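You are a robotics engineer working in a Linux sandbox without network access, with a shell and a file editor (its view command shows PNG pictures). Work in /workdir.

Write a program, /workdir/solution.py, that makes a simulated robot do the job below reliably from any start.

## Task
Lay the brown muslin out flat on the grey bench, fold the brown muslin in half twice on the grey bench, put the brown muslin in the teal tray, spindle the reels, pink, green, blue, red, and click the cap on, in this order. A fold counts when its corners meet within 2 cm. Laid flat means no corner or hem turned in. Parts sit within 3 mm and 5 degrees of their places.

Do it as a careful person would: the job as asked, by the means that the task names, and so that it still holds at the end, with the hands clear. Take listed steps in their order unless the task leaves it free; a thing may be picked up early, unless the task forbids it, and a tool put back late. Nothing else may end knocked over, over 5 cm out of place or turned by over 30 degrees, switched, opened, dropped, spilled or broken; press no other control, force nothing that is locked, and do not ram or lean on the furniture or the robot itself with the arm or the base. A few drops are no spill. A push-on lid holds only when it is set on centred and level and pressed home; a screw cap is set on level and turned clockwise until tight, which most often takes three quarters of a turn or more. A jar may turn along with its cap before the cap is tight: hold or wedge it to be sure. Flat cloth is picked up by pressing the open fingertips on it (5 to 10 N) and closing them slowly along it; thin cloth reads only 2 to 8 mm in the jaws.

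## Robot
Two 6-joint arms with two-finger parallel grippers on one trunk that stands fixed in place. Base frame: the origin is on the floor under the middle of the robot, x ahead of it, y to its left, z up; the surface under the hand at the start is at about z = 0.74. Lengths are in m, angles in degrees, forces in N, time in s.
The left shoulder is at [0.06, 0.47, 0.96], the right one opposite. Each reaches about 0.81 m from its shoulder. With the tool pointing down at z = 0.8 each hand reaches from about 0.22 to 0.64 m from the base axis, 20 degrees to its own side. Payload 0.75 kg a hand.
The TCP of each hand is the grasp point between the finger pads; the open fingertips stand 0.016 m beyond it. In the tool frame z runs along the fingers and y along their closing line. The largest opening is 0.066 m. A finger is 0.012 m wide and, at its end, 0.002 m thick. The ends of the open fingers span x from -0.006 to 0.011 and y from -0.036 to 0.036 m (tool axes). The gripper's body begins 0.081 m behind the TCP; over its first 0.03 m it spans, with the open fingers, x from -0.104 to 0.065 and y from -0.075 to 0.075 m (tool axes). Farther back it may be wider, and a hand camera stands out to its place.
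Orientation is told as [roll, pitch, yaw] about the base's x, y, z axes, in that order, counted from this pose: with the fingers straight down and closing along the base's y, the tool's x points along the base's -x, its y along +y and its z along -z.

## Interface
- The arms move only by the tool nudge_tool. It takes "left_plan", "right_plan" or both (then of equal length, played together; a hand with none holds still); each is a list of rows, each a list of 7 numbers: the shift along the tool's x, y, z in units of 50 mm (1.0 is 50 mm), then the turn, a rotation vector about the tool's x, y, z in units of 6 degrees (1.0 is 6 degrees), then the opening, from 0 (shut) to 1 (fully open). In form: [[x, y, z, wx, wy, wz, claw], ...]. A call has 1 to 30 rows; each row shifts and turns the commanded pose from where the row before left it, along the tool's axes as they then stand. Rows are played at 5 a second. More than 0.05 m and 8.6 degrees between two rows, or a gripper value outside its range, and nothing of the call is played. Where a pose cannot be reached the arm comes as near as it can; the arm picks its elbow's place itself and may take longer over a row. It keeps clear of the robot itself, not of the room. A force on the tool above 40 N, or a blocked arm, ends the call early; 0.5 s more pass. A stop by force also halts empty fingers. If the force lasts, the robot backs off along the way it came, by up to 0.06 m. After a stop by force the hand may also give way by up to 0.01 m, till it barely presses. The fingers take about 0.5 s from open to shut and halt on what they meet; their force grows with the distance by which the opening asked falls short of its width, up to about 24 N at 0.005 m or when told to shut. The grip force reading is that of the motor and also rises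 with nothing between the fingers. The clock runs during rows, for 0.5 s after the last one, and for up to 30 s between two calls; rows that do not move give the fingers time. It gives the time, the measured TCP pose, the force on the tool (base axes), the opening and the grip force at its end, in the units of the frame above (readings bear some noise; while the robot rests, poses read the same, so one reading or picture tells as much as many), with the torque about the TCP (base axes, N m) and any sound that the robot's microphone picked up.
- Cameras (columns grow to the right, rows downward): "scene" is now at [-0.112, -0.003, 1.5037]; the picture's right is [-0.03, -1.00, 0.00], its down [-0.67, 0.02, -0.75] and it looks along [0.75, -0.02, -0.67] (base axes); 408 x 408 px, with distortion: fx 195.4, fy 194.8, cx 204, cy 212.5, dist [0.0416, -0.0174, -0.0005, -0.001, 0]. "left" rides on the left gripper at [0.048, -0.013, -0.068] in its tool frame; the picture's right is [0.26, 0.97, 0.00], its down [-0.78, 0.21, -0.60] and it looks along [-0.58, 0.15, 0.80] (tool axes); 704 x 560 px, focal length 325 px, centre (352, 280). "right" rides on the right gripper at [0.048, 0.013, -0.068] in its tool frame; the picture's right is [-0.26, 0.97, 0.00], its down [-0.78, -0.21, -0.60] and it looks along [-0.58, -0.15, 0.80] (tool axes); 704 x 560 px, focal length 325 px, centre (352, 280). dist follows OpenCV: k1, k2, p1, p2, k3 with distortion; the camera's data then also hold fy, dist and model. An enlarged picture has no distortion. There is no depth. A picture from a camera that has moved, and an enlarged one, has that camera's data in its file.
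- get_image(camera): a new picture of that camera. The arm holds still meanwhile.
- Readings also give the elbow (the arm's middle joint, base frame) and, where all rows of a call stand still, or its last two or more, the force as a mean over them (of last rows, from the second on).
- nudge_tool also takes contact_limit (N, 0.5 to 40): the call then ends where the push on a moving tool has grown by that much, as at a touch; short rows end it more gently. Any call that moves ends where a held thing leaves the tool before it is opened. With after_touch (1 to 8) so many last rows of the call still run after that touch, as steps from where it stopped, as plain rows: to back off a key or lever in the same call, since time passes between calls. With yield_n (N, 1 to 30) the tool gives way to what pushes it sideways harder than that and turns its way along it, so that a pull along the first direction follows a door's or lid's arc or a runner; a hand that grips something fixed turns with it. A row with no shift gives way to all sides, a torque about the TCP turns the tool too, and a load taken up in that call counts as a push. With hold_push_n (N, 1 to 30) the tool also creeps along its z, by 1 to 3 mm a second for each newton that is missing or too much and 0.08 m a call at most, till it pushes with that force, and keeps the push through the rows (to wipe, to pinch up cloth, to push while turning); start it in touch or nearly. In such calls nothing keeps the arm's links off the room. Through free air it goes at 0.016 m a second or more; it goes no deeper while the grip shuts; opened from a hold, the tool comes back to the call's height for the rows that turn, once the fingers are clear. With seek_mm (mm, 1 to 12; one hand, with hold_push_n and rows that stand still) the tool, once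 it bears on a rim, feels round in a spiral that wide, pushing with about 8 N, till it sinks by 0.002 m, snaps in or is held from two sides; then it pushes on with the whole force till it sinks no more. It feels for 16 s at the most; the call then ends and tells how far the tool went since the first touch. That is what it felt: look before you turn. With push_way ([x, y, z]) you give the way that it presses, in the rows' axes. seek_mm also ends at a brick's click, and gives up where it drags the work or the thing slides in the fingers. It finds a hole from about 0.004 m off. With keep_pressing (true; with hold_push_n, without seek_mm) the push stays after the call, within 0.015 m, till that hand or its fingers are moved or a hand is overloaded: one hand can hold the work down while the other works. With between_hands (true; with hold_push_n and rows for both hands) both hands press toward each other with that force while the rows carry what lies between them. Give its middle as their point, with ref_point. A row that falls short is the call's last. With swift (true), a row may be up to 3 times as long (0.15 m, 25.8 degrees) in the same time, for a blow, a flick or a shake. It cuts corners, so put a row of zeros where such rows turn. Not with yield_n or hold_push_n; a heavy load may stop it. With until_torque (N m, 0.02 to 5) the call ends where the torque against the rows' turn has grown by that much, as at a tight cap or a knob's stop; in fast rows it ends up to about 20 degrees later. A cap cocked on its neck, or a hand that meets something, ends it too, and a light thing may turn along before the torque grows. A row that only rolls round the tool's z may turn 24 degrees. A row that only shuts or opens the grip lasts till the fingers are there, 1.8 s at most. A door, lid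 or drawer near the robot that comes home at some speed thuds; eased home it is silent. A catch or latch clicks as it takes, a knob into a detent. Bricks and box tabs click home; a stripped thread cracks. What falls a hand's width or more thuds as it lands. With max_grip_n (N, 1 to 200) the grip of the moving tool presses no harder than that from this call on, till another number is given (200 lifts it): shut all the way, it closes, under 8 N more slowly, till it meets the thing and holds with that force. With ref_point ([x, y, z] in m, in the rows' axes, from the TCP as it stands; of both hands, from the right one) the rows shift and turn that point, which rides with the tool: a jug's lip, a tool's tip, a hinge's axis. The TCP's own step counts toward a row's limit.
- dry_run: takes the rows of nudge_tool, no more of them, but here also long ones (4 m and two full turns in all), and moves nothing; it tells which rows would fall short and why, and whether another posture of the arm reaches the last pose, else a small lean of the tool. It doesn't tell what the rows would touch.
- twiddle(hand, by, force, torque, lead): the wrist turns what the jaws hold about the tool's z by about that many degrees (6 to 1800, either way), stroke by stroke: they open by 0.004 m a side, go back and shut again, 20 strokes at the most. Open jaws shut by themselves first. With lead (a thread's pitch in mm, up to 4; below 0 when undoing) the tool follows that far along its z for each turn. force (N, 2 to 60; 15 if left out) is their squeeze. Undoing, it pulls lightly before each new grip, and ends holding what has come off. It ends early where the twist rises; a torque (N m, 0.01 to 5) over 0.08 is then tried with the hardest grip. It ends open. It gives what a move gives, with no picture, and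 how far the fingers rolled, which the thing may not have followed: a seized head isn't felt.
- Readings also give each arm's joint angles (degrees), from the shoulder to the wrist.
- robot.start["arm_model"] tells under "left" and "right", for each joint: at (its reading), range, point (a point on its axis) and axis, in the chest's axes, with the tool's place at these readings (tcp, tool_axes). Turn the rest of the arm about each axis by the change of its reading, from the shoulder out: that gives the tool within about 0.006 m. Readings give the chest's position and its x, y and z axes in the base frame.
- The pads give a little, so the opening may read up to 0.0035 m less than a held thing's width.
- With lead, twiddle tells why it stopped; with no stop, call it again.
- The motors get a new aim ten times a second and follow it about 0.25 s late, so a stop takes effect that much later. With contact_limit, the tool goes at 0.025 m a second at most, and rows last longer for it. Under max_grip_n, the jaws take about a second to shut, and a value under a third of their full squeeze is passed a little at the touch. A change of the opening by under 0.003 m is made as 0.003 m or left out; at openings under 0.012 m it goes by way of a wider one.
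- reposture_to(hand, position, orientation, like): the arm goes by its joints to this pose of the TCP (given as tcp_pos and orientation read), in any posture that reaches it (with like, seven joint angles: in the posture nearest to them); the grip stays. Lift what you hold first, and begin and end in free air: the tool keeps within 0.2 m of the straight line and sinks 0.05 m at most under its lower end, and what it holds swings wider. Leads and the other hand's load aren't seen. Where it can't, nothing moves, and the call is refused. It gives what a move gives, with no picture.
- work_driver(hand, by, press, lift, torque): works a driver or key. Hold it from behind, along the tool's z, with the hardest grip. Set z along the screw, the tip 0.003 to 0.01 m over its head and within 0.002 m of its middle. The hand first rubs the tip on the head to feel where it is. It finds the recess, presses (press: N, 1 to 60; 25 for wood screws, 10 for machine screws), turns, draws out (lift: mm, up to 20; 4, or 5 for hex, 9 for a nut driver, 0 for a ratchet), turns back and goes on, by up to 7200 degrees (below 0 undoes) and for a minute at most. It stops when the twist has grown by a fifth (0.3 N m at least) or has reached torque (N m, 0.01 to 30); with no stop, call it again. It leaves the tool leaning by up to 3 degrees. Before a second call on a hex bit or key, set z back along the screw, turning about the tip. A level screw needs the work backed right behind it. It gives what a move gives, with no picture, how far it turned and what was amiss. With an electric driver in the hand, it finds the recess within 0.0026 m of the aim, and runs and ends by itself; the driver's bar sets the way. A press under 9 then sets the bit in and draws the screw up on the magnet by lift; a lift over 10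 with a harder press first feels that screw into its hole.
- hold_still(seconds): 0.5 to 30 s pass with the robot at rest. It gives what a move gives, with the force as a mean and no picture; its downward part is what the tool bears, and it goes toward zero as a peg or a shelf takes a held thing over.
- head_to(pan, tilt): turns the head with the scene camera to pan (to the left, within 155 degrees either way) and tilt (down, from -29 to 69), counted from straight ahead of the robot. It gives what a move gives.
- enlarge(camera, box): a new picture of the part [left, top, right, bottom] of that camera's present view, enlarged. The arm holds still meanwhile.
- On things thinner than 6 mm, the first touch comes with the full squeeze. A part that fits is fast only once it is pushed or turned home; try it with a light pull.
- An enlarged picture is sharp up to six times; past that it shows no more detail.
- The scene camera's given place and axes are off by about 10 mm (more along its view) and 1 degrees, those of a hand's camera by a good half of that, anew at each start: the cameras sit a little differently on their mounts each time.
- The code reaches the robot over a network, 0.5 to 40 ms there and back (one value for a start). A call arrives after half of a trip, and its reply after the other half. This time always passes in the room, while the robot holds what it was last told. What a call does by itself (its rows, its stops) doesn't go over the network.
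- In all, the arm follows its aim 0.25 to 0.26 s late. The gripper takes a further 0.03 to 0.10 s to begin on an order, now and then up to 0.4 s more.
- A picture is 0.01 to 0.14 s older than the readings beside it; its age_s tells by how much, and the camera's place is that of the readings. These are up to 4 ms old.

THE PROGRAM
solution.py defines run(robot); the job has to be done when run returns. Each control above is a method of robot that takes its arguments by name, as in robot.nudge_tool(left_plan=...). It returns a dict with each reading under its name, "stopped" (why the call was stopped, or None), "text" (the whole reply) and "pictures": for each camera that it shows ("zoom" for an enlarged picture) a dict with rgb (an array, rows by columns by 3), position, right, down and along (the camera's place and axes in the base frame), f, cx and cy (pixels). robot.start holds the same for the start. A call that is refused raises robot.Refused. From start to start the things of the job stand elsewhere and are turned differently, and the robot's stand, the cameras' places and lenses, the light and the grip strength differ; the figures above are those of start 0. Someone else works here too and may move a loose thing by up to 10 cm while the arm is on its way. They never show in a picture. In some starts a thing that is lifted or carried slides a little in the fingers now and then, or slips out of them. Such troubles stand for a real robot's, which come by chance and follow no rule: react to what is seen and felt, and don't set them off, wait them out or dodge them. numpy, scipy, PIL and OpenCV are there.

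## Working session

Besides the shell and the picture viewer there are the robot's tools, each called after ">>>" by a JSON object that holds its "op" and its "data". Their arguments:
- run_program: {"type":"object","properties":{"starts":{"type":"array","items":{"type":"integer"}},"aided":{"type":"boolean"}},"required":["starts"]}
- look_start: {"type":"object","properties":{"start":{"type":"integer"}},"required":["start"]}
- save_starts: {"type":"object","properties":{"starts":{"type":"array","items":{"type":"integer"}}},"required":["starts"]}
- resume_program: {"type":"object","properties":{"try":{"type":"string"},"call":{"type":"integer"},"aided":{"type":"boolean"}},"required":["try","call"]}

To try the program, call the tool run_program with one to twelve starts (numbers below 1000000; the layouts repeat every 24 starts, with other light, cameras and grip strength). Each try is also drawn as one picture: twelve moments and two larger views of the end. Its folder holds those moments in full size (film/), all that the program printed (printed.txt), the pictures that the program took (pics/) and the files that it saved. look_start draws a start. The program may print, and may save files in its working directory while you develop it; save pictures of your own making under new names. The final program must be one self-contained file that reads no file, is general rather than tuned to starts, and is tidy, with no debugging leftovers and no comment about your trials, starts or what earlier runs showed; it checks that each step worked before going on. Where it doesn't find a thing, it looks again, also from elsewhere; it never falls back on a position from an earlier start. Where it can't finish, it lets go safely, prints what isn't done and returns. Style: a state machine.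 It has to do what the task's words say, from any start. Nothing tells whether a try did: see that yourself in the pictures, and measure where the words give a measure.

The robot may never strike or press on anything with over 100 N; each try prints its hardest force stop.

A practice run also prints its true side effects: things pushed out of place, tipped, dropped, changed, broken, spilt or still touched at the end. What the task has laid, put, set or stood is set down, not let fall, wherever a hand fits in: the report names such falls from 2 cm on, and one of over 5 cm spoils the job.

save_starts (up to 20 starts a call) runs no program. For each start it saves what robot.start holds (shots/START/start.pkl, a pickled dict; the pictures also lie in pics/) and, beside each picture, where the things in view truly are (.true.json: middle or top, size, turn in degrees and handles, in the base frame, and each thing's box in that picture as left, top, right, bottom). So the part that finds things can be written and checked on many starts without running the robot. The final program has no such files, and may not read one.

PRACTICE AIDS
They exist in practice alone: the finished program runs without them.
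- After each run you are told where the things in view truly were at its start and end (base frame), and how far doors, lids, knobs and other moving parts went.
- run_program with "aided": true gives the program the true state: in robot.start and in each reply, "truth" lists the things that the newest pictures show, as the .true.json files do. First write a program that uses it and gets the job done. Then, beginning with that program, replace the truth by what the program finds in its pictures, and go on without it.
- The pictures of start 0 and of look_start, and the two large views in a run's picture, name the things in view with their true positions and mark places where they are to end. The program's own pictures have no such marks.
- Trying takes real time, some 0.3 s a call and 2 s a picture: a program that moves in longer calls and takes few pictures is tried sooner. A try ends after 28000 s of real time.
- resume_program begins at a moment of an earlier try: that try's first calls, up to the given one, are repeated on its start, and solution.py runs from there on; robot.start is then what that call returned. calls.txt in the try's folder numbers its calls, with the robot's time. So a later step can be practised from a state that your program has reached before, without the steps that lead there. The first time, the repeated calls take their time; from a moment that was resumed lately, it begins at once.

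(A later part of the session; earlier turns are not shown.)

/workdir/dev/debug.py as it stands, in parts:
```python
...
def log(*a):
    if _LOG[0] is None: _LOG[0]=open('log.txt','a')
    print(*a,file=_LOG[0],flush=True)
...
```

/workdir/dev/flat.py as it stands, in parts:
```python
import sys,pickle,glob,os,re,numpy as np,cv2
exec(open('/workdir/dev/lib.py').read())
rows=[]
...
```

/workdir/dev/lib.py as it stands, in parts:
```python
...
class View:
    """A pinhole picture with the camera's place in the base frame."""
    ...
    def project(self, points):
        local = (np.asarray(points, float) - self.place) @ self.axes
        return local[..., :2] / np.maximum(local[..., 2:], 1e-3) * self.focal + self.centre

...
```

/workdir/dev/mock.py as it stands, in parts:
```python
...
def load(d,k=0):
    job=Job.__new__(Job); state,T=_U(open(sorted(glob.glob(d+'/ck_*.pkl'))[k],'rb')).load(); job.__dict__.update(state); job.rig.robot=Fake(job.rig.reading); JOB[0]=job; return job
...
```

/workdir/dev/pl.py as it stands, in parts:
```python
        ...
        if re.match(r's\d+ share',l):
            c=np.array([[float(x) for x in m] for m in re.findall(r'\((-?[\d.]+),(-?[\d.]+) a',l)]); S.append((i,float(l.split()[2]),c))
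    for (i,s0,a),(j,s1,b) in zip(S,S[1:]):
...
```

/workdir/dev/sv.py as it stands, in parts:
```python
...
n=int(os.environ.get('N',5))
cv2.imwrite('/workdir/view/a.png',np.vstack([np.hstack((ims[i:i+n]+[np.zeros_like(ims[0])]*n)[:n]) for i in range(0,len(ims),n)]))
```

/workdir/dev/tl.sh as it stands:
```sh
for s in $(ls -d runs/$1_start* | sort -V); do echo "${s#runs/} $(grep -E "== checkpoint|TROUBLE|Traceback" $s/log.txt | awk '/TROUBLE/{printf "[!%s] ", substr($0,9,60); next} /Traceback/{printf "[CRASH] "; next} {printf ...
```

>>> {"op": "run_program", "data": {"starts": [24,26,27,28,29,32,33,35,39,45,46,47], "aided": true}}

```text
start 24: the program ran to its end; ended at 1226 s after 744 calls; force stops 1, the hardest at 40 N; side effects: ck tray was pushed out of place; picture: runs/172_start24/film.png
truly, at the start (base frame, m): brown muslin middle [0.532, -0.039, 0.761], its own corners [[0.489, -0.046, 0.741], [0.537, -0.135, 0.744], [0.537, 0.036, 0.764], [0.536, 0.086, 0.741]], 18% lying open; grey bench top [0.68, 0.035, 0.74], turned -90.0 degrees; tray top [0.504, 0.28, 0.745], turned -84.0 degrees; pink lace reel middle [0.429, -0.33, 0.76], turned 25.0 degrees; green lace reel middle [0.359, -0.155, 0.756], turned -7.0 degrees; blue lace reel middle [0.46, -0.222, 0.76], turned -90.0 degrees; red lace reel middle [0.305, -0.319, 0.756], turned -143.0 degrees; wooden end cap middle [0.639, -0.286, 0.748], turned 97.0 degrees; small project board middle [0.47, -0.27, 0.744], turned -90.0 degrees; reel spindle middle [0.56, -0.245, 0.805], turned -90.0 degrees
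truly, at the end (base frame, m): brown muslin middle [0.511, 0.136, 0.743], its own corners [[0.55, 0.315, 0.741], [0.372, 0.295, 0.751], [0.362, -0.042, 0.741], [0.549, -0.027, 0.744]], 74% lying open; grey bench top [0.68, 0.035, 0.74], turned -90.0 degrees; tray top [0.413, 0.582, 0.745], turned -87.0 degrees; pink lace reel middle [0.429, -0.33, 0.76], turned 25.0 degrees; green lace reel middle [0.359, -0.155, 0.756], turned -7.0 degrees; blue lace reel middle [0.46, -0.222, 0.76], turned -90.0 degrees; red lace reel middle [0.305, -0.319, 0.756], turned -143.0 degrees; teal tray middle [0.413, 0.582, 0.755], turned -87.0 degrees; small project board middle [0.47, -0.27, 0.744], turned -90.0 degrees; reel spindle middle [0.56, -0.245, 0.805], turned -90.0 degrees; yellow t-shirt middle [0.643, 0.549, 0.772], its own corners (two of the hem, then the upper outer ends) [[0.564, 0.545, 0.741], [0.636, 0.553, 0.741], [0.692, 0.451, 0.741], [0.588, 0.626, 0.741]], the middle of its top edge [0.727, 0.527, 0.745], 20% lying open

start 26: the program ran to its end; ended at 1240 s after 822 calls; force stops 0; side effects: ck tray was pushed out of place; picture: runs/172_start26/film.png
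truly, at the start (base frame, m): brown muslin middle [0.5, 0.064, 0.762], its own corners [[0.459, 0.047, 0.741], [0.488, -0.046, 0.751], [0.482, 0.107, 0.779], [0.511, 0.212, 0.774]], 21% lying open; grey bench top [0.63, 0.085, 0.74], turned -90.0 degrees; tray top [0.396, 0.29, 0.745], turned -95.0 degrees; pink lace reel middle [0.44, -0.332, 0.757], turned -127.0 degrees; green lace reel middle [0.287, -0.113, 0.757], turned -53.0 degrees; blue lace reel middle [0.394, -0.2, 0.76], turned -176.0 degrees; red lace reel middle [0.303, -0.245, 0.76], turned 113.0 degrees; wooden end cap middle [0.625, -0.27, 0.751], turned -59.0 degrees; small project board middle [0.42, -0.22, 0.744], turned -90.0 degrees; reel spindle middle [0.51, -0.195, 0.805], turned -90.0 degrees; teal tray middle [0.396, 0.29, 0.755], turned -95.0 degrees
truly, at the end (base frame, m): brown muslin middle [0.404, 0.128, 0.753], its own corners [[0.37, -0.053, 0.743], [0.398, -0.034, 0.743], [0.378, 0.305, 0.741], [0.37, 0.293, 0.748]], 26% lying open; grey bench top [0.63, 0.085, 0.74], turned -90.0 degrees; tray top [0.373, 0.627, 0.745], turned -90.0 degrees; pink lace reel middle [0.44, -0.332, 0.757], turned -127.0 degrees; green lace reel middle [0.287, -0.113, 0.757], turned -53.0 degrees; blue lace reel middle [0.394, -0.2, 0.76], turned -176.0 degrees; red lace reel middle [0.303, -0.245, 0.76], turned 113.0 degrees; teal tray middle [0.373, 0.627, 0.755], turned -90.0 degrees; small project board middle [0.42, -0.22, 0.744], turned -90.0 degrees; reel spindle middle [0.51, -0.195, 0.805], turned -90.0 degrees; yellow t-shirt middle [0.595, 0.611, 0.769], its own corners (two of the hem, then the upper outer ends) [[0.514, 0.597, 0.742], [0.586, 0.603, 0.741], [0.642, 0.501, 0.741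], [0.558, 0.703, 0.741]], the middle of its top edge [0.677, 0.576, 0.745], 21% lying open

start 27: the program ran to its end; ended at 1216 s after 795 calls; force stops 0; side effects: ck tray was pushed out of place; picture: runs/172_start27/film.png
truly, at the start (base frame, m): brown muslin middle [0.53, 0.102, 0.764], its own corners [[0.491, 0.093, 0.741], [0.502, 0.006, 0.745], [0.496, 0.15, 0.789], [0.52, 0.244, 0.746]], 19% lying open; grey bench top [0.63, 0.085, 0.74], turned -90.0 degrees; tray top [0.429, 0.311, 0.745], turned -101.0 degrees; pink lace reel middle [0.403, -0.218, 0.76], turned -4.0 degrees; green lace reel middle [0.301, -0.189, 0.76], turned -166.0 degrees; blue lace reel middle [0.389, -0.111, 0.757], turned -77.0 degrees; red lace reel middle [0.415, -0.324, 0.757], turned 7.0 degrees; wooden end cap middle [0.52, -0.285, 0.757], turned -90.0 degrees; small project board middle [0.42, -0.22, 0.744], turned -90.0 degrees; reel spindle middle [0.51, -0.195, 0.805], turned -90.0 degrees; teal tray middle [0.429, 0.311, 0.755], turned -101.0 degrees
truly, at the end (base frame, m): brown muslin middle [0.4, 0.114, 0.744], its own corners [[0.316, 0.271, 0.741], [0.312, -0.035, 0.741], [0.312, -0.038, 0.753], [0.313, 0.263, 0.747]], 46% lying open; grey bench top [0.63, 0.085, 0.74], turned -90.0 degrees; tray top [0.361, 0.625, 0.745], turned -88.0 degrees; pink lace reel middle [0.403, -0.218, 0.76], turned -4.0 degrees; green lace reel middle [0.301, -0.189, 0.76], turned -166.0 degrees; blue lace reel middle [0.389, -0.111, 0.757], turned -77.0 degrees; red lace reel middle [0.415, -0.324, 0.757], turned 7.0 degrees; wooden end cap middle [0.52, -0.285, 0.757], turned -90.0 degrees; teal tray middle [0.361, 0.625, 0.755],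 turned -88.0 degrees; small project board middle [0.42, -0.22, 0.744], turned -90.0 degrees; reel spindle middle [0.51, -0.195, 0.805], turned -90.0 degrees; yellow t-shirt middle [0.593, 0.599, 0.772], its own corners (two of the hem, then the upper outer ends) [[0.514, 0.595, 0.741], [0.586, 0.603, 0.741], [0.642, 0.501, 0.741], [0.538, 0.676, 0.741]], the middle of its top edge [0.677, 0.577, 0.745], 20% lying open

start 28: the program ran to its end; ended at 1205 s after 783 calls; force stops 0; side effects: ck tray was pushed out of place; picture: runs/172_start28/film.png
truly, at the start (base frame, m): brown muslin middle [0.516, -0.039, 0.762], its own corners [[0.48, -0.024, 0.741], [0.483, -0.151, 0.745], [0.507, 0.025, 0.781], [0.584, 0.088, 0.741]], 19% lying open; grey bench top [0.68, 0.035, 0.74], turned -90.0 degrees; tray top [0.472, 0.279, 0.745], turned -68.0 degrees; pink lace reel middle [0.507, -0.347, 0.76], turned 81.0 degrees; green lace reel middle [0.311, -0.229, 0.758], turned -123.0 degrees; blue lace reel middle [0.453, -0.206, 0.76], turned -100.0 degrees; red lace reel middle [0.422, -0.308, 0.76], turned -35.0 degrees; wooden end cap middle [0.588, -0.315, 0.757], turned -99.0 degrees; small project board middle [0.47, -0.27, 0.744], turned -90.0 degrees; teal tray middle [0.472, 0.279, 0.755], turned -68.0 degrees; reel spindle middle [0.56, -0.245, 0.805], turned -90.0 degrees
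truly, at the end (base frame, m): brown muslin middle [0.506, 0.152, 0.744], its own corners [[0.547, 0.306, 0.746], [0.558, -0.029, 0.747], [0.375, 0.106, 0.741], [0.358, 0.308, 0.761]], 65% lying open; grey bench top [0.68, 0.035, 0.74], turned -90.0 degrees; tray top [0.412, 0.568, 0.745], turned -89.0 degrees; pink lace reel middle [0.507, -0.347, 0.76], turned 81.0 degrees; green lace reel middle [0.311, -0.229, 0.758], turned -123.0 degrees; blue lace reel middle [0.453, -0.206, 0.76], turned -100.0 degrees; red lace reel middle [0.422, -0.308, 0.76], turned -35.0 degrees; teal tray middle [0.412, 0.568, 0.755], turned -89.0 degrees; small project board middle [0.47, -0.27, 0.744], turned -90.0 degrees; reel spindle middle [0.56, -0.245, 0.805], turned -90.0 degrees; yellow t-shirt middle [0.643, 0.549, 0.772], its own corners (two of the hem, then the upper outer ends) [[0.564, 0.545, 0.741], [0.636, 0.553, 0.741], [0.692, 0.451, 0.741], [0.588, 0.626, 0.741]], the middle of its top edge [0.727, 0.527, 0.745], 20% lying open

start 29: the program ran to its end; ended at 911 s after 658 calls; force stops 1, the hardest at 51 N; side effects: none; picture: runs/172_start29/film.png
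truly, at the start (base frame, m): brown muslin middle [0.541, 0.033, 0.766], its own corners [[0.498, 0.031, 0.741], [0.522, -0.075, 0.743], [0.528, 0.096, 0.784], [0.606, 0.15, 0.741]], 18% lying open; tray top [0.406, 0.294, 0.745], turned -93.0 degrees; pink lace reel middle [0.419, -0.328, 0.757], turned -125.0 degrees; green lace reel middle [0.293, -0.109, 0.756], turned -21.0 degrees; blue lace reel middle [0.497, -0.281, 0.76], turned -89.0 degrees; red lace reel middle [0.326, -0.219, 0.76], turned 47.0 degrees; wooden end cap middle [0.431, -0.112, 0.751], turned -144.0 degrees; small project board middle [0.42, -0.22, 0.744], turned -90.0 degrees; reel spindle middle [0.51, -0.195, 0.805], turned -90.0 degrees; teal tray middle [0.406, 0.294, 0.755], turned -93.0 degrees
truly, at the end (base frame, m): brown muslin middle [0.401, 0.273, 0.753], its own corners [[0.304, 0.195, 0.747], [0.305, 0.202, 0.746], [0.305, 0.239, 0.746], [0.385, 0.191, 0.763]], 25% lying open; grey bench top [0.63, 0.085, 0.74], turned -90.0 degrees; tray top [0.408, 0.295, 0.745], turned -93.0 degrees; pink lace reel middle [0.517, -0.193, 0.774], turned -112.0 degrees; green lace reel middle [0.516, -0.193, 0.796], turned -43.0 degrees; blue lace reel middle [0.516, -0.193, 0.818], turned -43.0 degrees; red lace reel middle [0.517, -0.193, 0.84], turned 48.0 degrees; wooden end cap middle [0.516, -0.193, 0.861], turned -174.0 degrees; small project board middle [0.421, -0.219, 0.744], turned -90.0 degrees; teal tray middle [0.408, 0.295, 0.755], turned -93.0 degrees; reel spindle middle [0.516, -0.193, 0.805], turned -88.0 degrees; yellow t-shirt middle [0.593, 0.6, 0.772], its own corners (two of the hem, then the upper outer ends) [[0.514, 0.596, 0.741], [0.586, 0.603, 0.741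], [0.642, 0.501, 0.741], [0.538, 0.677, 0.741]], the middle of its top edge [0.677, 0.577, 0.745], 20% lying open

start 32: the program ran to its end; ended at 771 s after 562 calls; force stops 0; side effects: none; picture: runs/172_start32/film.png
truly, at the start (base frame, m): brown muslin middle [0.5, 0.088, 0.761], its own corners [[0.469, 0.075, 0.741], [0.523, -0.005, 0.75], [0.485, 0.158, 0.772], [0.481, 0.207, 0.741]], 19% lying open; grey bench top [0.63, 0.085, 0.74], turned -90.0 degrees; tray top [0.391, 0.362, 0.745], turned -84.0 degrees; pink lace reel middle [0.415, -0.268, 0.76], turned -90.0 degrees; green lace reel middle [0.316, -0.11, 0.757], turned -166.0 degrees; blue lace reel middle [0.402, -0.182, 0.76], turned 150.0 degrees; red lace reel middle [0.319, -0.295, 0.76], turned -139.0 degrees; wooden end cap middle [0.381, -0.333, 0.748], turned -90.0 degrees; small project board middle [0.42, -0.22, 0.744], turned -90.0 degrees; reel spindle middle [0.51, -0.195, 0.805], turned -90.0 degrees
truly, at the end (base frame, m): brown muslin middle [0.382, 0.345, 0.748], its own corners [[0.306, 0.251, 0.748], [0.309, 0.257, 0.747], [0.312, 0.251, 0.746], [0.31, 0.256, 0.763]], 25% lying open; grey bench top [0.63, 0.085, 0.74], turned -90.0 degrees; tray top [0.39, 0.36, 0.745], turned -85.0 degrees; pink lace reel middle [0.51, -0.195, 0.774], turned -88.0 degrees; green lace reel middle [0.511, -0.195, 0.796], turned 170.0 degrees; blue lace reel middle [0.511, -0.195, 0.818], turned 127.0 degrees; red lace reel middle [0.511, -0.195, 0.84], turned -141.0 degrees; teal tray middle [0.39, 0.36, 0.755], turned -85.0 degrees; small project board middle [0.42, -0.22, 0.744], turned -90.0 degrees; reel spindle middle [0.511, -0.195, 0.805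], turned -90.0 degrees; yellow t-shirt middle [0.594, 0.61, 0.769], its own corners (two of the hem, then the upper outer ends) [[0.513, 0.598, 0.742], [0.586, 0.603, 0.741], [0.642, 0.501, 0.741], [0.553, 0.699, 0.741]], the middle of its top edge [0.677, 0.576, 0.745], 22% lying open

start 33: the program ran to its end; ended at 1251 s after 735 calls; force stops 0; side effects: ck tray was pushed out of place; picture: runs/172_start33/film.png
truly, at the start (base frame, m): brown muslin middle [0.5, 0.081, 0.765], its own corners [[0.458, 0.077, 0.741], [0.532, -0.008, 0.751], [0.49, 0.119, 0.781], [0.506, 0.221, 0.746]], 18% lying open; grey bench top [0.63, 0.085, 0.74], turned -90.0 degrees; tray top [0.446, 0.307, 0.745], turned -97.0 degrees; pink lace reel middle [0.39, -0.307, 0.76], turned -142.0 degrees; green lace reel middle [0.288, -0.169, 0.76], turned 26.0 degrees; blue lace reel middle [0.41, -0.12, 0.759], turned 139.0 degrees; red lace reel middle [0.294, -0.285, 0.76], turned -67.0 degrees; wooden end cap middle [0.352, -0.226, 0.757], turned 175.0 degrees; small project board middle [0.42, -0.22, 0.744], turned -90.0 degrees; reel spindle middle [0.51, -0.195, 0.805], turned -90.0 degrees; teal tray middle [0.446, 0.307, 0.755], turned -97.0 degrees
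truly, at the end (base frame, m): brown muslin middle [0.431, 0.139, 0.742], its own corners [[0.259, -0.013, 0.741], [0.257, 0.306, 0.747], [0.601, 0.316, 0.756], [0.596, -0.011, 0.741]], 96% lying open; grey bench top [0.63, 0.085, 0.74], turned -90.0 degrees; tray top [0.366, 0.622, 0.745], turned -89.0 degrees; pink lace reel middle [0.39, -0.307, 0.76], turned -142.0 degrees; green lace reel middle [0.288, -0.169, 0.76], turned 26.0 degrees; blue lace reel middle [0.41, -0.12, 0.759], turned 139.0 degrees; red lace reel middle [0.294, -0.285, 0.76], turned -67.0 degrees; wooden end cap middle [0.352, -0.226, 0.757], turned 175.0 degrees; teal tray middle [0.366, 0.622, 0.755], turned -89.0 degrees; small project board middle [0.42, -0.22, 0.744], turned -90.0 degrees; reel spindle middle [0.51, -0.195, 0.805], turned -90.0 degrees; yellow t-shirt middle [0.593, 0.599, 0.772], its own corners (two of the hem, then the upper outer ends) [[0.514, 0.595, 0.741], [0.586, 0.603, 0.741], [0.642, 0.501, 0.741], [0.538, 0.676, 0.741]], the middle of its top edge [0.677, 0.577, 0.745], 20% lying open

start 35: the program ran to its end; ended at 1219 s after 767 calls; force stops 0; side effects: ck tray was pushed out of place; picture: runs/172_start35/film.png
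truly, at the start (base frame, m): brown muslin middle [0.569, -0.014, 0.763], its own corners [[0.536, -0.027, 0.741], [0.582, -0.119, 0.761], [0.543, 0.045, 0.779], [0.559, 0.116, 0.741]], 18% lying open; grey bench top [0.68, 0.035, 0.74], turned -90.0 degrees; tray top [0.429, 0.381, 0.745], turned -89.0 degrees; pink lace reel middle [0.501, -0.349, 0.76], turned 86.0 degrees; green lace reel middle [0.335, -0.231, 0.76], turned -94.0 degrees; blue lace reel middle [0.432, -0.204, 0.76], turned 102.0 degrees; red lace reel middle [0.304, -0.31, 0.756], turned -102.0 degrees; wooden end cap middle [0.42, -0.271, 0.757], turned 124.0 degrees; small project board middle [0.47, -0.27, 0.744], turned -90.0 degrees; reel spindle middle [0.56, -0.245, 0.805], turned -90.0 degrees; teal tray middle [0.429, 0.381, 0.755], turned -89.0 degrees
truly, at the end (base frame, m): brown muslin middle [0.448, 0.281, 0.755], its own corners [[0.326, 0.245, 0.746], [0.433, 0.243, 0.74], [0.415, 0.32, 0.773], [0.428, 0.354, 0.755]], 21% lying open; grey bench top [0.68, 0.035, 0.74], turned -90.0 degrees; tray top [0.417, 0.577, 0.745], turned -90.0 degrees; pink lace reel middle [0.501, -0.349, 0.76], turned 86.0 degrees; green lace reel middle [0.335, -0.231, 0.76], turned -94.0 degrees; blue lace reel middle [0.432, -0.204, 0.76], turned 102.0 degrees; red lace reel middle [0.304, -0.31, 0.756], turned -102.0 degrees; wooden end cap middle [0.42, -0.271, 0.757], turned 124.0 degrees; teal tray middle [0.417, 0.577, 0.755], turned -90.0 degrees; small project board middle [0.47, -0.27, 0.744], turned -90.0 degrees; reel spindle middle [0.56, -0.245, 0.805], turned -90.0 degrees; yellow t-shirt middle [0.643, 0.55, 0.772], its own corners (two of the hem, then the upper outer ends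) [[0.564, 0.546, 0.741], [0.636, 0.553, 0.741], [0.692, 0.451, 0.741], [0.588, 0.626, 0.741]], the middle of its top edge [0.727, 0.527, 0.745], 20% lying open

start 39: the program ran to its end; ended at 1204 s after 735 calls; force stops 0; side effects: ck tray was pushed out of place; picture: runs/172_start39/film.png
truly, at the start (base frame, m): brown muslin middle [0.536, -0.04, 0.762], its own corners [[0.503, -0.052, 0.741], [0.565, -0.133, 0.75], [0.508, 0.011, 0.783], [0.514, 0.094, 0.741]], 18% lying open; grey bench top [0.68, 0.035, 0.74], turned -90.0 degrees; tray top [0.493, 0.272, 0.745], turned -64.0 degrees; pink lace reel middle [0.366, -0.377, 0.757], turned 177.0 degrees; green lace reel middle [0.483, -0.353, 0.76], turned -48.0 degrees; blue lace reel middle [0.454, -0.238, 0.76], turned 93.0 degrees; red lace reel middle [0.308, -0.212, 0.757], turned 154.0 degrees; wooden end cap middle [0.496, -0.16, 0.748], turned 102.0 degrees; small project board middle [0.47, -0.27, 0.744], turned -90.0 degrees; reel spindle middle [0.56, -0.245, 0.805], turned -90.0 degrees
truly, at the end (base frame, m): brown muslin middle [0.372, 0.058, 0.742], its own corners [[0.291, 0.232, 0.75], [0.296, -0.118, 0.747], [0.295, -0.123, 0.741], [0.307, 0.219, 0.748]], 50% lying open; grey bench top [0.68, 0.035, 0.74], turned -90.0 degrees; tray top [0.416, 0.575, 0.745], turned -90.0 degrees; pink lace reel middle [0.366, -0.377, 0.757], turned 177.0 degrees; green lace reel middle [0.483, -0.353, 0.76], turned -48.0 degrees; blue lace reel middle [0.454, -0.238, 0.76], turned 93.0 degrees; red lace reel middle [0.308, -0.212, 0.757], turned 154.0 degrees; wooden end cap middle [0.496, -0.16, 0.748], turned 102.0 degrees; teal tray middle [0.416, 0.575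, 0.755], turned -90.0 degrees; small project board middle [0.47, -0.27, 0.744], turned -90.0 degrees; reel spindle middle [0.56, -0.245, 0.805], turned -90.0 degrees; yellow t-shirt middle [0.643, 0.55, 0.772], its own corners (two of the hem, then the upper outer ends) [[0.564, 0.545, 0.741], [0.636, 0.553, 0.741], [0.692, 0.451, 0.741], [0.588, 0.626, 0.741]], the middle of its top edge [0.727, 0.527, 0.745], 20% lying open

start 45: the program ran to its end; ended at 1239 s after 786 calls; force stops 0; side effects: ck tray was pushed out of place; picture: runs/172_start45/film.png
truly, at the start (base frame, m): brown muslin middle [0.551, 0.023, 0.766], its own corners [[0.517, 0.021, 0.741], [0.556, -0.069, 0.753], [0.518, 0.073, 0.796], [0.532, 0.147, 0.741]], 15% lying open; grey bench top [0.68, 0.035, 0.74], turned -90.0 degrees; tray top [0.473, 0.298, 0.745], turned -101.0 degrees; pink lace reel middle [0.329, -0.384, 0.756], turned -141.0 degrees; green lace reel middle [0.492, -0.154, 0.756], turned -2.0 degrees; blue lace reel middle [0.402, -0.169, 0.758], turned -2.0 degrees; red lace reel middle [0.359, -0.285, 0.76], turned -171.0 degrees; wooden end cap middle [0.328, -0.179, 0.757], turned 75.0 degrees; small project board middle [0.47, -0.27, 0.744], turned -90.0 degrees; reel spindle middle [0.56, -0.245, 0.805], turned -90.0 degrees; teal tray middle [0.473, 0.298, 0.755], turned -101.0 degrees
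truly, at the end (base frame, m): brown muslin middle [0.478, 0.111, 0.742], its own corners [[0.308, 0.293, 0.746], [0.302, -0.049, 0.745], [0.648, -0.07, 0.741], [0.653, 0.275, 0.741]], 96% lying open; grey bench top [0.68, 0.035, 0.74], turned -90.0 degrees; tray top [0.416, 0.576, 0.745], turned -90.0 degrees; pink lace reel middle [0.329, -0.384, 0.756], turned -141.0 degrees; green lace reel middle [0.492, -0.154, 0.756], turned -2.0 degrees; blue lace reel middle [0.402, -0.169, 0.758], turned -2.0 degrees; red lace reel middle [0.359, -0.285, 0.76], turned -171.0 degrees; wooden end cap middle [0.328, -0.179, 0.757], turned 75.0 degrees; teal tray middle [0.416, 0.576, 0.755], turned -90.0 degrees; small project board middle [0.47, -0.27, 0.744], turned -90.0 degrees; reel spindle middle [0.56, -0.245, 0.805], turned -90.0 degrees; yellow t-shirt middle [0.643, 0.55, 0.772], its own corners (two of the hem, then the upper outer ends) [[0.564, 0.545, 0.741], [0.636, 0.553, 0.741], [0.692, 0.451, 0.741], [0.588, 0.626, 0.741]], the middle of its top edge [0.727, 0.527, 0.745], 20% lying open

start 46: the program ran to its end; ended at 1219 s after 756 calls; force stops 1, the hardest at 44 N; side effects: ck tray was pushed out of place; picture: runs/172_start46/film.png
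truly, at the start (base frame, m): brown muslin middle [0.481, 0.001, 0.76], its own corners [[0.437, 0.002, 0.741], [0.477, -0.096, 0.748], [0.496, 0.067, 0.771], [0.513, 0.142, 0.741]], 20% lying open; grey bench top [0.63, 0.085, 0.74], turned -90.0 degrees; tray top [0.393, 0.35, 0.745], turned -90.0 degrees; pink lace reel middle [0.449, -0.295, 0.76], turned 63.0 degrees; green lace reel middle [0.289, -0.135, 0.76], turned 86.0 degrees; blue lace reel middle [0.412, -0.119, 0.759], turned -94.0 degrees; red lace reel middle [0.275, -0.245, 0.76], turned 149.0 degrees; wooden end cap middle [0.606, -0.256, 0.749], turned -54.0 degrees; small project board middle [0.42, -0.22, 0.744], turned -90.0 degrees; reel spindle middle [0.51, -0.195, 0.805], turned -90.0 degrees; teal tray middle [0.393, 0.35, 0.755], turned -90.0 degrees
truly, at the end (base frame, m): brown muslin middle [0.432, 0.137, 0.741], its own corners [[0.605, 0.312, 0.75], [0.602, -0.031, 0.741], [0.249, -0.033, 0.745], [0.267, 0.314, 0.746]], 97% lying open; grey bench top [0.63, 0.085, 0.74], turned -90.0 degrees; tray top [0.365, 0.626, 0.745], turned -89.0 degrees; pink lace reel middle [0.449, -0.295, 0.76], turned 63.0 degrees; green lace reel middle [0.289, -0.135, 0.76], turned 86.0 degrees; blue lace reel middle [0.412, -0.119, 0.759], turned -94.0 degrees; red lace reel middle [0.275, -0.245, 0.76], turned 149.0 degrees; wooden end cap middle [0.606, -0.256, 0.749], turned -54.0 degrees; teal tray middle [0.365, 0.626, 0.755], turned -89.0 degrees; small project board middle [0.42, -0.22, 0.744], turned -90.0 degrees; reel spindle middle [0.51, -0.195, 0.805], turned -90.0 degrees; yellow t-shirt middle [0.593, 0.6, 0.772], its own corners (two of the hem, then the upper outer ends)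 [[0.514, 0.595, 0.741], [0.586, 0.603, 0.741], [0.642, 0.501, 0.741], [0.538, 0.676, 0.741]], the middle of its top edge [0.677, 0.577, 0.745], 20% lying open

start 47: the program ran to its end; ended at 777 s after 546 calls; force stops 0; side effects: none; picture: runs/172_start47/film.png
truly, at the start (base frame, m): brown muslin middle [0.502, 0.093, 0.768], its own corners [[0.465, 0.083, 0.744], [0.52, 0.002, 0.752], [0.484, 0.151, 0.796], [0.512, 0.225, 0.746]], 17% lying open; grey bench top [0.63, 0.085, 0.74], turned -90.0 degrees; tray top [0.425, 0.282, 0.745], turned -97.0 degrees; pink lace reel middle [0.429, -0.297, 0.76], turned 119.0 degrees; green lace reel middle [0.284, -0.182, 0.76], turned -121.0 degrees; blue lace reel middle [0.393, -0.18, 0.76], turned 175.0 degrees; red lace reel middle [0.285, -0.288, 0.76], turned -52.0 degrees; wooden end cap middle [0.546, -0.276, 0.757], turned -98.0 degrees; small project board middle [0.42, -0.22, 0.744], turned -90.0 degrees; reel spindle middle [0.51, -0.195, 0.805], turned -90.0 degrees; teal tray middle [0.425, 0.282, 0.755], turned -97.0 degrees
truly, at the end (base frame, m): brown muslin middle [0.412, 0.266, 0.748], its own corners [[0.315, 0.197, 0.746], [0.319, 0.195, 0.752], [0.313, 0.198, 0.75], [0.316, 0.201, 0.748]], 26% lying open; grey bench top [0.63, 0.085, 0.74], turned -90.0 degrees; tray top [0.422, 0.279, 0.745], turned -98.0 degrees; pink lace reel middle [0.508, -0.195, 0.774], turned 107.0 degrees; green lace reel middle [0.508, -0.195, 0.796], turned -134.0 degrees; blue lace reel middle [0.509, -0.196, 0.818], turned 160.0 degrees; red lace reel middle [0.508, -0.195, 0.84], turned -59.0 degrees; wooden end cap middle [0.508, -0.195, 0.861], turned -168.0 degrees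; small project board middle [0.42, -0.22, 0.744], turned -90.0 degrees; reel spindle middle [0.508, -0.195, 0.805], turned -91.0 degrees; teal tray middle [0.422, 0.279, 0.755], turned -98.0 degrees; yellow t-shirt middle [0.595, 0.611, 0.769], its own corners (two of the hem, then the upper outer ends) [[0.514, 0.597, 0.742], [0.586, 0.603, 0.741], [0.642, 0.501, 0.741], [0.556, 0.702, 0.741]], the middle of its top edge [0.677, 0.576, 0.745], 21% lying open
```

```bash
cd /workdir && bash dev/tl.sh 172
```

```text
172_start24 mta@66 sp@92 tri@156 sp@191 oh@225 sp@249 fold_once@249 fold_twice@292 [!fold_twice no upright pleat has risen in the middle of the s] spread@320 oh@357 [!spread the muslin has not opened out] spread@370 tri@436 sp@474 oh@511 sp@535 fold_once@535 fold_twice@589 fetch_tray@645 sp@645 tri@756 [!spread the right hand cannot reach [0.6  0.05 0.75]] spread@796 tri@901 sp@945 oh@980 sp@1004 sp@1062 sp@1108 oh@1140 sp@1163 mta@1226 
172_start26 mta@66 mta@110 sp@128 tri@199 sp@235 oh@271 sp@295 sp@342 oh@374 sp@398 fold_once@398 fold_twice@444 fetch_tray@502 fetch_tray@519 stow@519 [!stow the fingers did not catch the crease] check_tray@590 fetch_tray@590 fetch_tray@601 stow@601 [!stow the fingers did not catch the crease] check_tray@691 fetch_tray@691 mta@691 sp@709 tri@818 sp@852 tri@910 sp@947 oh@983 sp@1006 fold_once@1006 fold_twice@1051 [!fold_twice no upright pleat has risen in the middle of the s] spread@1072 oh@1105 sp@1129 fold_once@1129 fold_twice@1169 [!fold_twice no upright pleat has risen in the middle of the s] spread@1191 oh@1226 [!spread the muslin has not opened out] spread@1240 
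172_start27 mta@67 [!mta the muslin is not where it was seen] mta@83 mta@117 sp@136 tri@196 sp@229 sp@275 sp@322 tri@376 sp@411 oh@449 [!spread the muslin has not opened out] spread@463 tri@525 sp@559 oh@590 sp@614 fold_once@614 fold_twice@657 fetch_tray@712 fetch_tray@730 stow@730 check_tray@801 mta@801 mta@837 sp@855 tri@914 sp@948 oh@987 sp@1012 fold_once@1012 fold_twice@1057 [!fold_twice no upright pleat has risen in the middle of the s] spread@1089 oh@1127 sp@1152 fold_once@1152 fold_twice@1195 [!fold_twice no upright pleat has risen in the middle of the s] spread@1216 
172_start28 mta@67 mta@92 sp@107 tri@167 sp@203 tri@264 [!spread the muslin's edge is not where it was seen] spread@288 tri@351 sp@392 oh@430 sp@454 fold_once@454 fold_twice@496 [!fold_twice no upright pleat has risen in the middle of the s] spread@519 oh@554 sp@578 fold_once@578 fold_twice@632 fetch_tray@692 sp@692 tri@757 sp@797 oh@830 sp@854 fold_once@854 fold_twice@909 fetch_tray@968 fetch_tray@986 stow@986 check_tray@1037 mta@1037 mta@1072 mta@1091 sp@1104 tri@1169 mta@1205 
172_start29 mta@66 mta@90 mta@105 sp@119 tri@178 sp@213 oh@251 sp@276 fold_once@276 fold_twice@322 fetch_tray@383 fetch_tray@401 stow@401 [!stow the fingers did not catch the crease] check_tray@480 fetch_tray@480 stow@480 [!stow the fingers did not catch the crease] check_tray@559 fetch_tray@559 stow@559 check_tray@628 move_tray_back@628 move_tray_back@644 find_spindle@644 tr@647 cr@690 tr@692 cr@725 tr@727 cr@763 tr@766 cr@795 put_cap_on@797 put_cap_on@853 check_cap@903 done@911 
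172_start32 mta@66 sp@87 tri@162 sp@198 oh@230 sp@254 fold_once@254 fold_twice@297 [!fold_twice no upright pleat has risen in the middle of the s] spread@321 oh@352 sp@377 fold_once@377 fold_twice@421 fetch_tray@476 fetch_tray@493 stow@493 check_tray@544 move_tray_back@544 move_tray_back@556 find_spindle@556 tr@560 cr@589 tr@591 cr@623 tr@625 cr@658 tr@661 cr@689 put_cap_on@691 [!put_cap_on the cap part is no longer where it was seen] check_cap@716 put_cap_on@719 check_cap@762 done@770 
172_start33 mta@66 mta@113 sp@129 tri@202 sp@250 tri@312 sp@348 oh@381 sp@405 fold_once@405 fold_twice@448 [!fold_twice no upright pleat has risen in the middle of the s] spread@471 oh@510 [!spread the muslin has not opened out] spread@523 [!spread the muslin is not where it was seen] spread@535 [!spread the muslin is not where it was seen] spread@547 [!spread the muslin is not where it was seen] spread@559 [!spread the muslin is not where it was seen] spread@571 [!spread the muslin is not where it was seen] spread@580 [!spread the muslin is not where it was seen] spread@592 [!spread the muslin slipped out of the fingers] spread@663 tri@730 sp@764 sp@815 tri@894 sp@931 oh@965 sp@989 fold_once@989 fold_twice@1031 fetch_tray@1087 sp@1087 tri@1158 sp@1193 oh@1227 mta@1250 
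172_start35 mta@66 sp@86 tri@148 sp@181 oh@218 sp@242 fold_once@242 fold_twice@286 [!fold_twice no upright pleat has risen in the middle of the s] spread@309 oh@342 [!spread the muslin has not opened out] spread@355 tri@416 sp@454 oh@486 sp@510 sp@559 sp@611 oh@650 sp@674 sp@717 tri@775 sp@810 oh@842 sp@866 sp@912 sp@963 oh@1000 sp@1025 sp@1073 tri@1137 sp@1175 [!spread the muslin slipped out of the fingers] spread@1219 
172_start39 mta@67 sp@91 tri@152 sp@187 oh@225 sp@249 sp@293 oh@327 sp@351 fold_once@351 fold_twice@393 [!fold_twice no upright pleat has risen in the middle of the s] spread@417 oh@451 [!spread the muslin has not opened out] spread@465 tri@537 sp@579 oh@617 sp@641 sp@684 oh@720 sp@744 sp@791 oh@827 sp@851 fold_once@851 fold_twice@903 [!fold_twice the corners of the first fold do not meet] spread@904 tri@964 sp@1005 tri@1067 sp@1102 oh@1136 sp@1161 fold_once@1161 fold_twice@1203 
172_start45 mta@66 sp@90 tri@148 sp@183 [!spread the right hand cannot reach [0.6  0.03 0.75]] spread@225 tri@292 sp@328 oh@360 sp@384 fold_once@384 fold_twice@426 [!fold_twice no upright pleat has risen in the middle of the s] spread@449 oh@483 [!spread the muslin has not opened out] spread@496 tri@555 sp@590 oh@628 sp@652 fold_once@652 fold_twice@697 fetch_tray@755 sp@755 tri@840 sp@874 tri@938 sp@973 tri@1035 sp@1076 tri@1138 sp@1174 oh@1215 mta@1239 
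172_start46 mta@68 sp@91 tri@152 sp@187 sp@235 oh@267 sp@291 fold_once@291 fold_twice@335 [!fold_twice no upright pleat has risen in the middle of the s] spread@357 oh@393 [!spread the muslin has not opened out] spread@406 tri@510 sp@542 sp@588 oh@635 [!spread the muslin has not opened out] spread@648 tri@760 sp@795 sp@844 oh@879 sp@903 sp@945 oh@981 sp@1004 oh@1039 [!spread the muslin has not opened out] spread@1052 tri@1118 sp@1155 oh@1194 mta@1218 
172_start47 mta@66 [!mta the muslin is not where it was seen] mta@82 mta@126 sp@143 tri@238 sp@276 oh@306 sp@330 fold_once@330 fold_twice@377 fetch_tray@431 fetch_tray@449 stow@449 check_tray@508 move_tray_back@508 move_tray_back@522 find_spindle@522 tr@525 cr@567 tr@569 cr@599 tr@602 [!tr the blue part is no longer where it was seen] cr@614 tr@617 cr@648 tr@651 cr@679 put_cap_on@682 put_cap_on@725 check_cap@769 done@776 
```

```bash
cd /workdir && for s in 24 26 27 28 29 32 33 35 39 45 46 47; do echo "== $s"; grep -E "^   (once|ridge|laid|left|right) \[|pleat|>>|   folded|shut \[.*lean[23][0-9] " runs/172_start$s/log.txt | sed -E 's/ low .*top/ top/; s/tip\[[^]]*\]//; s/F\[[^]]*\]//; s/\.0([],])/\1/g; s/TROUBLE.*/X/; s/\[[0-9]+ t([0-9]+)[.0-9]*\]/t\1/' | tr -s ' ' | tr '\n' ';' | sed 's/; once/\n once/g; s/>> bench/\n   >> bench/g' ; echo; done | cut -c1-700
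```

```text
== 24
 folded 2 [-59, 7, -95, 29] 0.77; shut t136 right lean21 w0.0021
 once [-5, 354, 2] [-4, 354, 5] top 0.749; folded 1 [-3, 0, 1, 3] 1.01; pleat 0.041 0.001;X
 once [-1, 356, -1] [-2, 354, -2] top 0.749; folded 1 [0, 5, 9, 4] 1.03; pleat 0.051 -0.002; pleat shut t618 right lean24 w0.0036; ridge [5, 296, -1] [4, 292, -2] top 0.764; laid [-35, 23, 2] [0, 2, 1] [-6, -2, 2] top 0.757; 
   >> bench spread 42; folded 2 [-16, -6, 3, 10] 1.1; folded 2 [-16, -6, 3, 10] 1.1; shut t735 right lean25 w0.0018;
== 26
 folded 2 [-15, -17, -22, -62] 0.81; shut t176 right lean25 w0.0018
 once [-3, 2, 1] [-5, 2, 1] top 0.75; folded 1 [5, 1, 4, 3] 1.03; pleat 0.054 -0.002; pleat shut t474 right lean29 w0.0032; ridge [-3, 1, 1] [-5, 3, 1] top 0.77; laid [4, -13, 2] [2, -5, 3] [6, -6, 0] top 0.763; 
   >> bench spread 14; folded 2 [6, -14, 9, 12] 1.06; folded 2 [6, -13, 9, 13] 1.07; left [5, -9, 2] [2, -4, 3] [6, -6, 0] top 0.763; shut t543 right lean38 w0.0021; shut t556 right lean38 w0.0002; shut t566 right lean38 w0.0; shut t575 right lean38 w0.0; folded 2 [6, -5, 3, -5] 1.04; folded 2 [7, -5, 3, -6] 1.04; left [13, -5, 2] [4, 0, 6] [6, -4, 0] top 0.763; folded 2 [7, -13, 6, -6] 1.12; folded 2 [6, -14, 5, -6] 1.12; shut t795 right lean21 w0.0018
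 once [-1, -9, 9] [-3, -7, 1] top 0.767; folded 1 [-1, -4, 4, 7] 1.02; pleat 0.023 -0.003;X
 once [-1, -8, 13] [-3, -7, 0] top 0.758; folded 1 [1, -1, 5, 10] 1.04; pleat 0.045 -0.005;X;
== 27
 shut t97 left lean23 w0.0022; folded 2 [22, -63, 37, -44] 0.8; shut t251 right lean35 w0.0024; shut t357 right lean21 w0.0017; shut t504 right lean21 w0.0019
 once [-3, -5, 1] [-0, -18, 14] top 0.757; folded 1 [5, -2, 1, 6] 1.03; pleat 0.05 -0.004; pleat shut t685 right lean26 w0.0031; ridge [-4, -3, 2] [4, -16, 14] top 0.77; laid [3, -2, -5] [1, 3, -5] [14, 4, 13] top 0.759; 
   >> bench spread 22; folded 2 [3, -2, 7, -0] 1.05; folded 2 [4, -1, 8, 0] 1.05; left [3, -2, -5] [1, 3, -5] [14, 4, 13] top 0.763; shut t754 right lean36 w0.0002; shut t763 right lean36 w0.0; shut t774 right lean36 w0.0031; right [1, -1, -5] [-1, 4, -5] [29, -0, 14] top 0.77; laid [3, -55, -30] [-4, 17, -6] [45, -77, -16] top 0.776; >> tray spread 106; folded 2 [-3, -15, -8, 7] 1.09; folded 2 [-7, -52, -83, 8] 0.72; shut t894 right lean21 w0.0019
 once [16, 354, 0] [1, 351, -6] top 0.755; folded 1 [-4, -5, -9, 12] 1.03; pleat 0.037 0.008;X
 once [6, 354, 0] [2, 350, -6] top 0.753; folded 1 [-1, -3, 3, 8] 1.02; pleat 0.041 0.004;X;
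== 28
 folded 2 [-42, -42, -54, -5] 0.8; shut t123 left lean27 w0.0014
 once [15, -356, 0] [3, -351, 0] top 0.754; folded 1 [-14, -2, -1, 7] 1.04; pleat 0.039 -0.001;X
 once [14, -355, 0] [-2, -351, 0] top 0.755; folded 1 [-4, -3, 2, 4] 1.06; pleat 0.063 -0.003; pleat shut t660 right lean24 w0.0025; ridge [10, -279, 0] [-6, -269, 0] top 0.778; laid [-20, 39, 1] [8, 2, 2] [10, 1, 1] top 0.757; 
   >> bench spread 48; folded 2 [-6, -3, -8, 18] 1.1; folded 2 [-6, -2, -7, 20] 1.1; shut t734 right lean33 w0.0017
 once [6, -6, 0] [-0, -2, -6] top 0.753; folded 1 [7, -6, 3, 4] 1.02; pleat 0.057 -0.002; pleat shut t936 right lean24 w0.0031; ridge [5, -7, 0] [-1, 0, -6] top 0.77; laid [1, 2, -7] [5, -0, -7] [-2, 4, -7] top 0.764; 
   >> bench spread 9; folded 2 [5, -16, 1, 1] 1.03; folded 2 [5, -16, 1, 0] 1.03; left [1, 1, -7] [4, -1, -7] [-3, 4, -7] top 0.76; shut t1010 right lean38 w0.0034; right [-13, 9, -8] [-10, 7, -8] [-3, 4, -8] top 0.763; laid [-24, 29, -4] [-25, 22, -5] [2, 2, -5] top 0.766; >> tray spread 38; folded 2 [12, -12, -4, -16] 1.06; folded 2 [-50, -100, -17, -58] 0.59; shut t1146 right lean33 w0.0017;
== 29
 folded 2 [-59, 10, -24, -28] 0.87; shut t134 left lean27 w0.0017; shut t160 right lean27 w0.0017
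 once [-1, 355, 0] [3, 355, 10] top 0.751; folded 1 [5, 2, 4, 5] 1.03; pleat 0.051 -0.002; pleat shut t356 right lean27 w0.0043; ridge [-5, 294, 0] [-1, 292, 10] top 0.771; laid [-3, 1, 1] [-1, 5, 0] [-2, 3, 12] top 0.754; 
   >> bench spread 13; folded 2 [5, 0, 8, 3] 1.06; folded 2 [5, 1, 9, 3] 1.06; left [-3, 1, 1] [-1, 5, 0] [-2, 3, 12] top 0.761; shut t429 right lean37 w0.0017; shut t441 right lean37 w0.0023; shut t455 right lean36 w0.0017; shut t466 right lean36 w0.0; folded 2 [13, -6, 3, -2] 1.08; left [-4, 1, 1] [-1, 5, 0] [24, -8, 17] top 0.762; shut t503 right lean37 w0.0; shut t512 right lean37 w0.002; shut t527 right lean37 w0.0017; shut t544 right lean37 w0.0; folded 2 [3, -5, 4, -6] 1.1; left [-1, -1, 2] [-1, 4, 0] [45, -19, 10] top 0.762; shut t586 right lean37 w0.0023; shut t606 right lean37 w0.0026; right [-2, -1, 1] [-2, 4, 0] [69, -25, 8] top 0.769; laid [3, -43, 1] [3, -36, 0] [84, -41, 17] t
== 32
 folded 2 [-78, -8, -71, 26] 0.79
 once [-4, 356, 0] [-1, 354, 11] top 0.755; folded 1 [-1, -2, 3, 8] 1.02; pleat 0.002 -0.008;X
 once [-4, 356, 0] [0, 352, 13] top 0.755; folded 1 [-1, 0, 5, 7] 1.02; pleat 0.048 -0.003; pleat shut t449 right lean27 w0.0033; ridge [-9, 292, 0] [-3, 288, 12] top 0.77; laid [-4, -3, 3] [0, 6, 1] [3, 1, 17] top 0.758; 
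   >> bench spread 17; folded 2 [5, -2, 8, 2] 1.06; folded 2 [5, -2, 9, 4] 1.06; left [-4, -2, 3] [0, 6, 1] [2, 2, 17] top 0.762; shut t516 right lean36 w0.0033; right [-4, -2, 3] [0, 6, 1] [2, 2, 17] top 0.765; laid [-5, 1, 3] [-3, 7, 1] [-1, 7, 17] top 0.763; >> tray spread 18; folded 2 [3, -14, 5, 4] 1.03;
== 33
 folded 2 [29, -31, 47, -58] 0.92; shut t266 left lean33 w0.0016
 once [-4, -354, -11] [1, -357, 0] top 0.752; folded 1 [5, 1, 3, 4] 1.02; pleat 0.039 -0.005;X; shut t645 right lean24 w0.0024; shut t681 left lean20 w0.0016; shut t870 right lean27 w0.004
 once [4, -8, -6] [6, -4, -7] top 0.758; folded 1 [-1, -3, 2, -1] 1.02; pleat 0.052 -0.003; pleat shut t1060 right lean27 w0.0032; ridge [3, -9, -8] [8, -4, -4] top 0.765; laid [-31, 35, -7] [-15, 20, -10] [2, 12, 0] top 0.759; 
   >> bench spread 47; folded 2 [-26, -6, 2, 23] 1.11; folded 2 [14, -7, 2, -20] 1.11; shut t1137 right lean30 w0.0016;
== 35
 folded 2 [-84, 57, -39, -28] 0.84
 once [-8, 355, 0] [-5, 358, 1] top 0.749; folded 1 [-2, -6, 6, 6] 1.02; pleat 0.046 0.0;X; shut t397 right lean27 w0.0015; shut t755 right lean21 w0.0019; shut t1201 right lean21 w0.0019;
== 39
 folded 2 [-85, -21, -59, 44] 0.8
 once [-4, 352, 10] [-2, 353, 10] top 0.754; folded 1 [2, -3, -11, 6] 1.01; pleat -0.001 0.004;X; shut t516 right lean39 w0.0034; shut t607 right lean24 w0.0019
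 once [17, 355, -3] [12, 340, 6] top 0.756; folded 1 [4, -7, -28, 16] 1.02; folded 2 [4, 169, -27, 192] 2.05; shut t944 right lean27 w0.003; shut t1048 right lean27 w0.0015
 once [-3, 350, 3] [14, 342, 7] top 0.75;
== 45
 folded 2 [-64, -55, -42, 15] 0.78; shut t351 right lean24 w0.0021
 once [13, -357, 0] [3, -350, 0] top 0.756; folded 1 [-7, 2, 3, 9] 1.06; pleat 0.02 -0.009;X
 once [-6, -354, 0] [-6, -351, 1] top 0.751; folded 1 [2, -3, 2, 5] 1.02; pleat 0.052 0.002; pleat shut t728 right lean24 w0.0035; ridge [1, -296, 0] [2, -291, 0] top 0.769; laid [-17, 12, 3] [-1, 2, -1] [-1, 5, -1] top 0.756; 
   >> bench spread 21; folded 2 [16, -3, 5, -0] 1.07; folded 2 [16, -3, 4, 1] 1.07; shut t1014 right lean33 w0.0023;
== 46
 folded 2 [-68, -30, -72, 51] 0.83
 once [-1, 354, 4] [1, 355, 2] top 0.75; folded 1 [3, -4, -3, 2] 1.01; pleat 0.042 -0.005;X; shut t614 right lean32 w0.0; shut t625 right lean33 w0.0016; shut t740 right lean24 w0.0016;
== 47
 folded 2 [-18, -101, 31, -32] 0.71
 once [-5, -349, -2] [-3, -355, 0] top 0.751; folded 1 [-5, 2, 2, 2] 1.01; pleat 0.058 -0.001; pleat shut t404 right lean29 w0.0029; ridge [-5, -286, -3] [-2, -292, -1] top 0.771; laid [6, -3, -3] [6, -1, 1] [4, 5, -2] top 0.754; 
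   >> bench spread 8; folded 2 [5, -1, 7, 0] 1.06; folded 2 [5, -0, 8, 1] 1.06; left [7, -3, -3] [6, -1, 2] [4, 4, -2] top 0.763; shut t473 right lean36 w0.0029; right [7, -3, -4] [6, -1, 1] [4, 5, -3] top 0.767; laid [2, -1, -4] [6, -2, 1] [2, 4, -2] top 0.76; >> tray spread 8; folded 2 [3, -7, 9, 2] 1.04;
```

```bash
cd /workdir && export OMP_NUM_THREADS=1 && cat > dev/pv4.py <<'EOF'
import glob,re,sys,cv2,pickle,numpy as np
exec(open('/workdir/dev/lib.py').read())
ims=[]
for d in sorted(glob.glob('/workdir/runs/172_start*')):
    L=open(d+'/log.txt').read().splitlines()
    for i,l in enumerate(L):
        if re.match(r'  pleat -?0',l):
            s=[x for x in L[i-3:i] if re.match(r's\d+ ',x)][-1]; name=s.split()[0]
            c=np.array([[float(x) for x in m] for m in re.findall(r'\((-?[\d.]+),(-?[\d.]+) a',s)])
            D,T=pickle.load(open(f'{d}/{name}.pkl','rb')); v=View.__new__(View); v.__dict__=D
            m=(c[0]+c[3])/2; uv=v.project(np.array([[m[0]+0.07,m[1],0.745]]))[0]; k=v.rgb.shape[0]/408*62
            im=cv2.getRectSubPix(v.rgb[...,::-1].copy(),(int(2.6*k),int(2*k)),tuple(map(float,uv))); im=cv2.resize(im,(325,250),interpolation=cv2.INTER_CUBIC)
            im=np.clip(im*(150/np.percentile(im[...,2],50)),0,255).astype(np.uint8)
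            nxt=[x for x in L[i:i+25] if '>> bench' in x]
            cv2.putText(im,d[-2:]+' '+l[8:]+' '+(nxt[0].split()[-1] if nxt and 'TROUBLE' not in L[i+1] else ''),(2,14),0,0.55,(0,0,255),2); ims.append(im)
n=5
cv2.imwrite('/workdir/view/a.png',np.vstack([np.hstack((ims[i:i+n]+[np.zeros_like(ims[0])]*n)[:n]) for i in range(0,len(ims),n)]))
EOF
python dev/pv4.py
```

```text
(no output)
```

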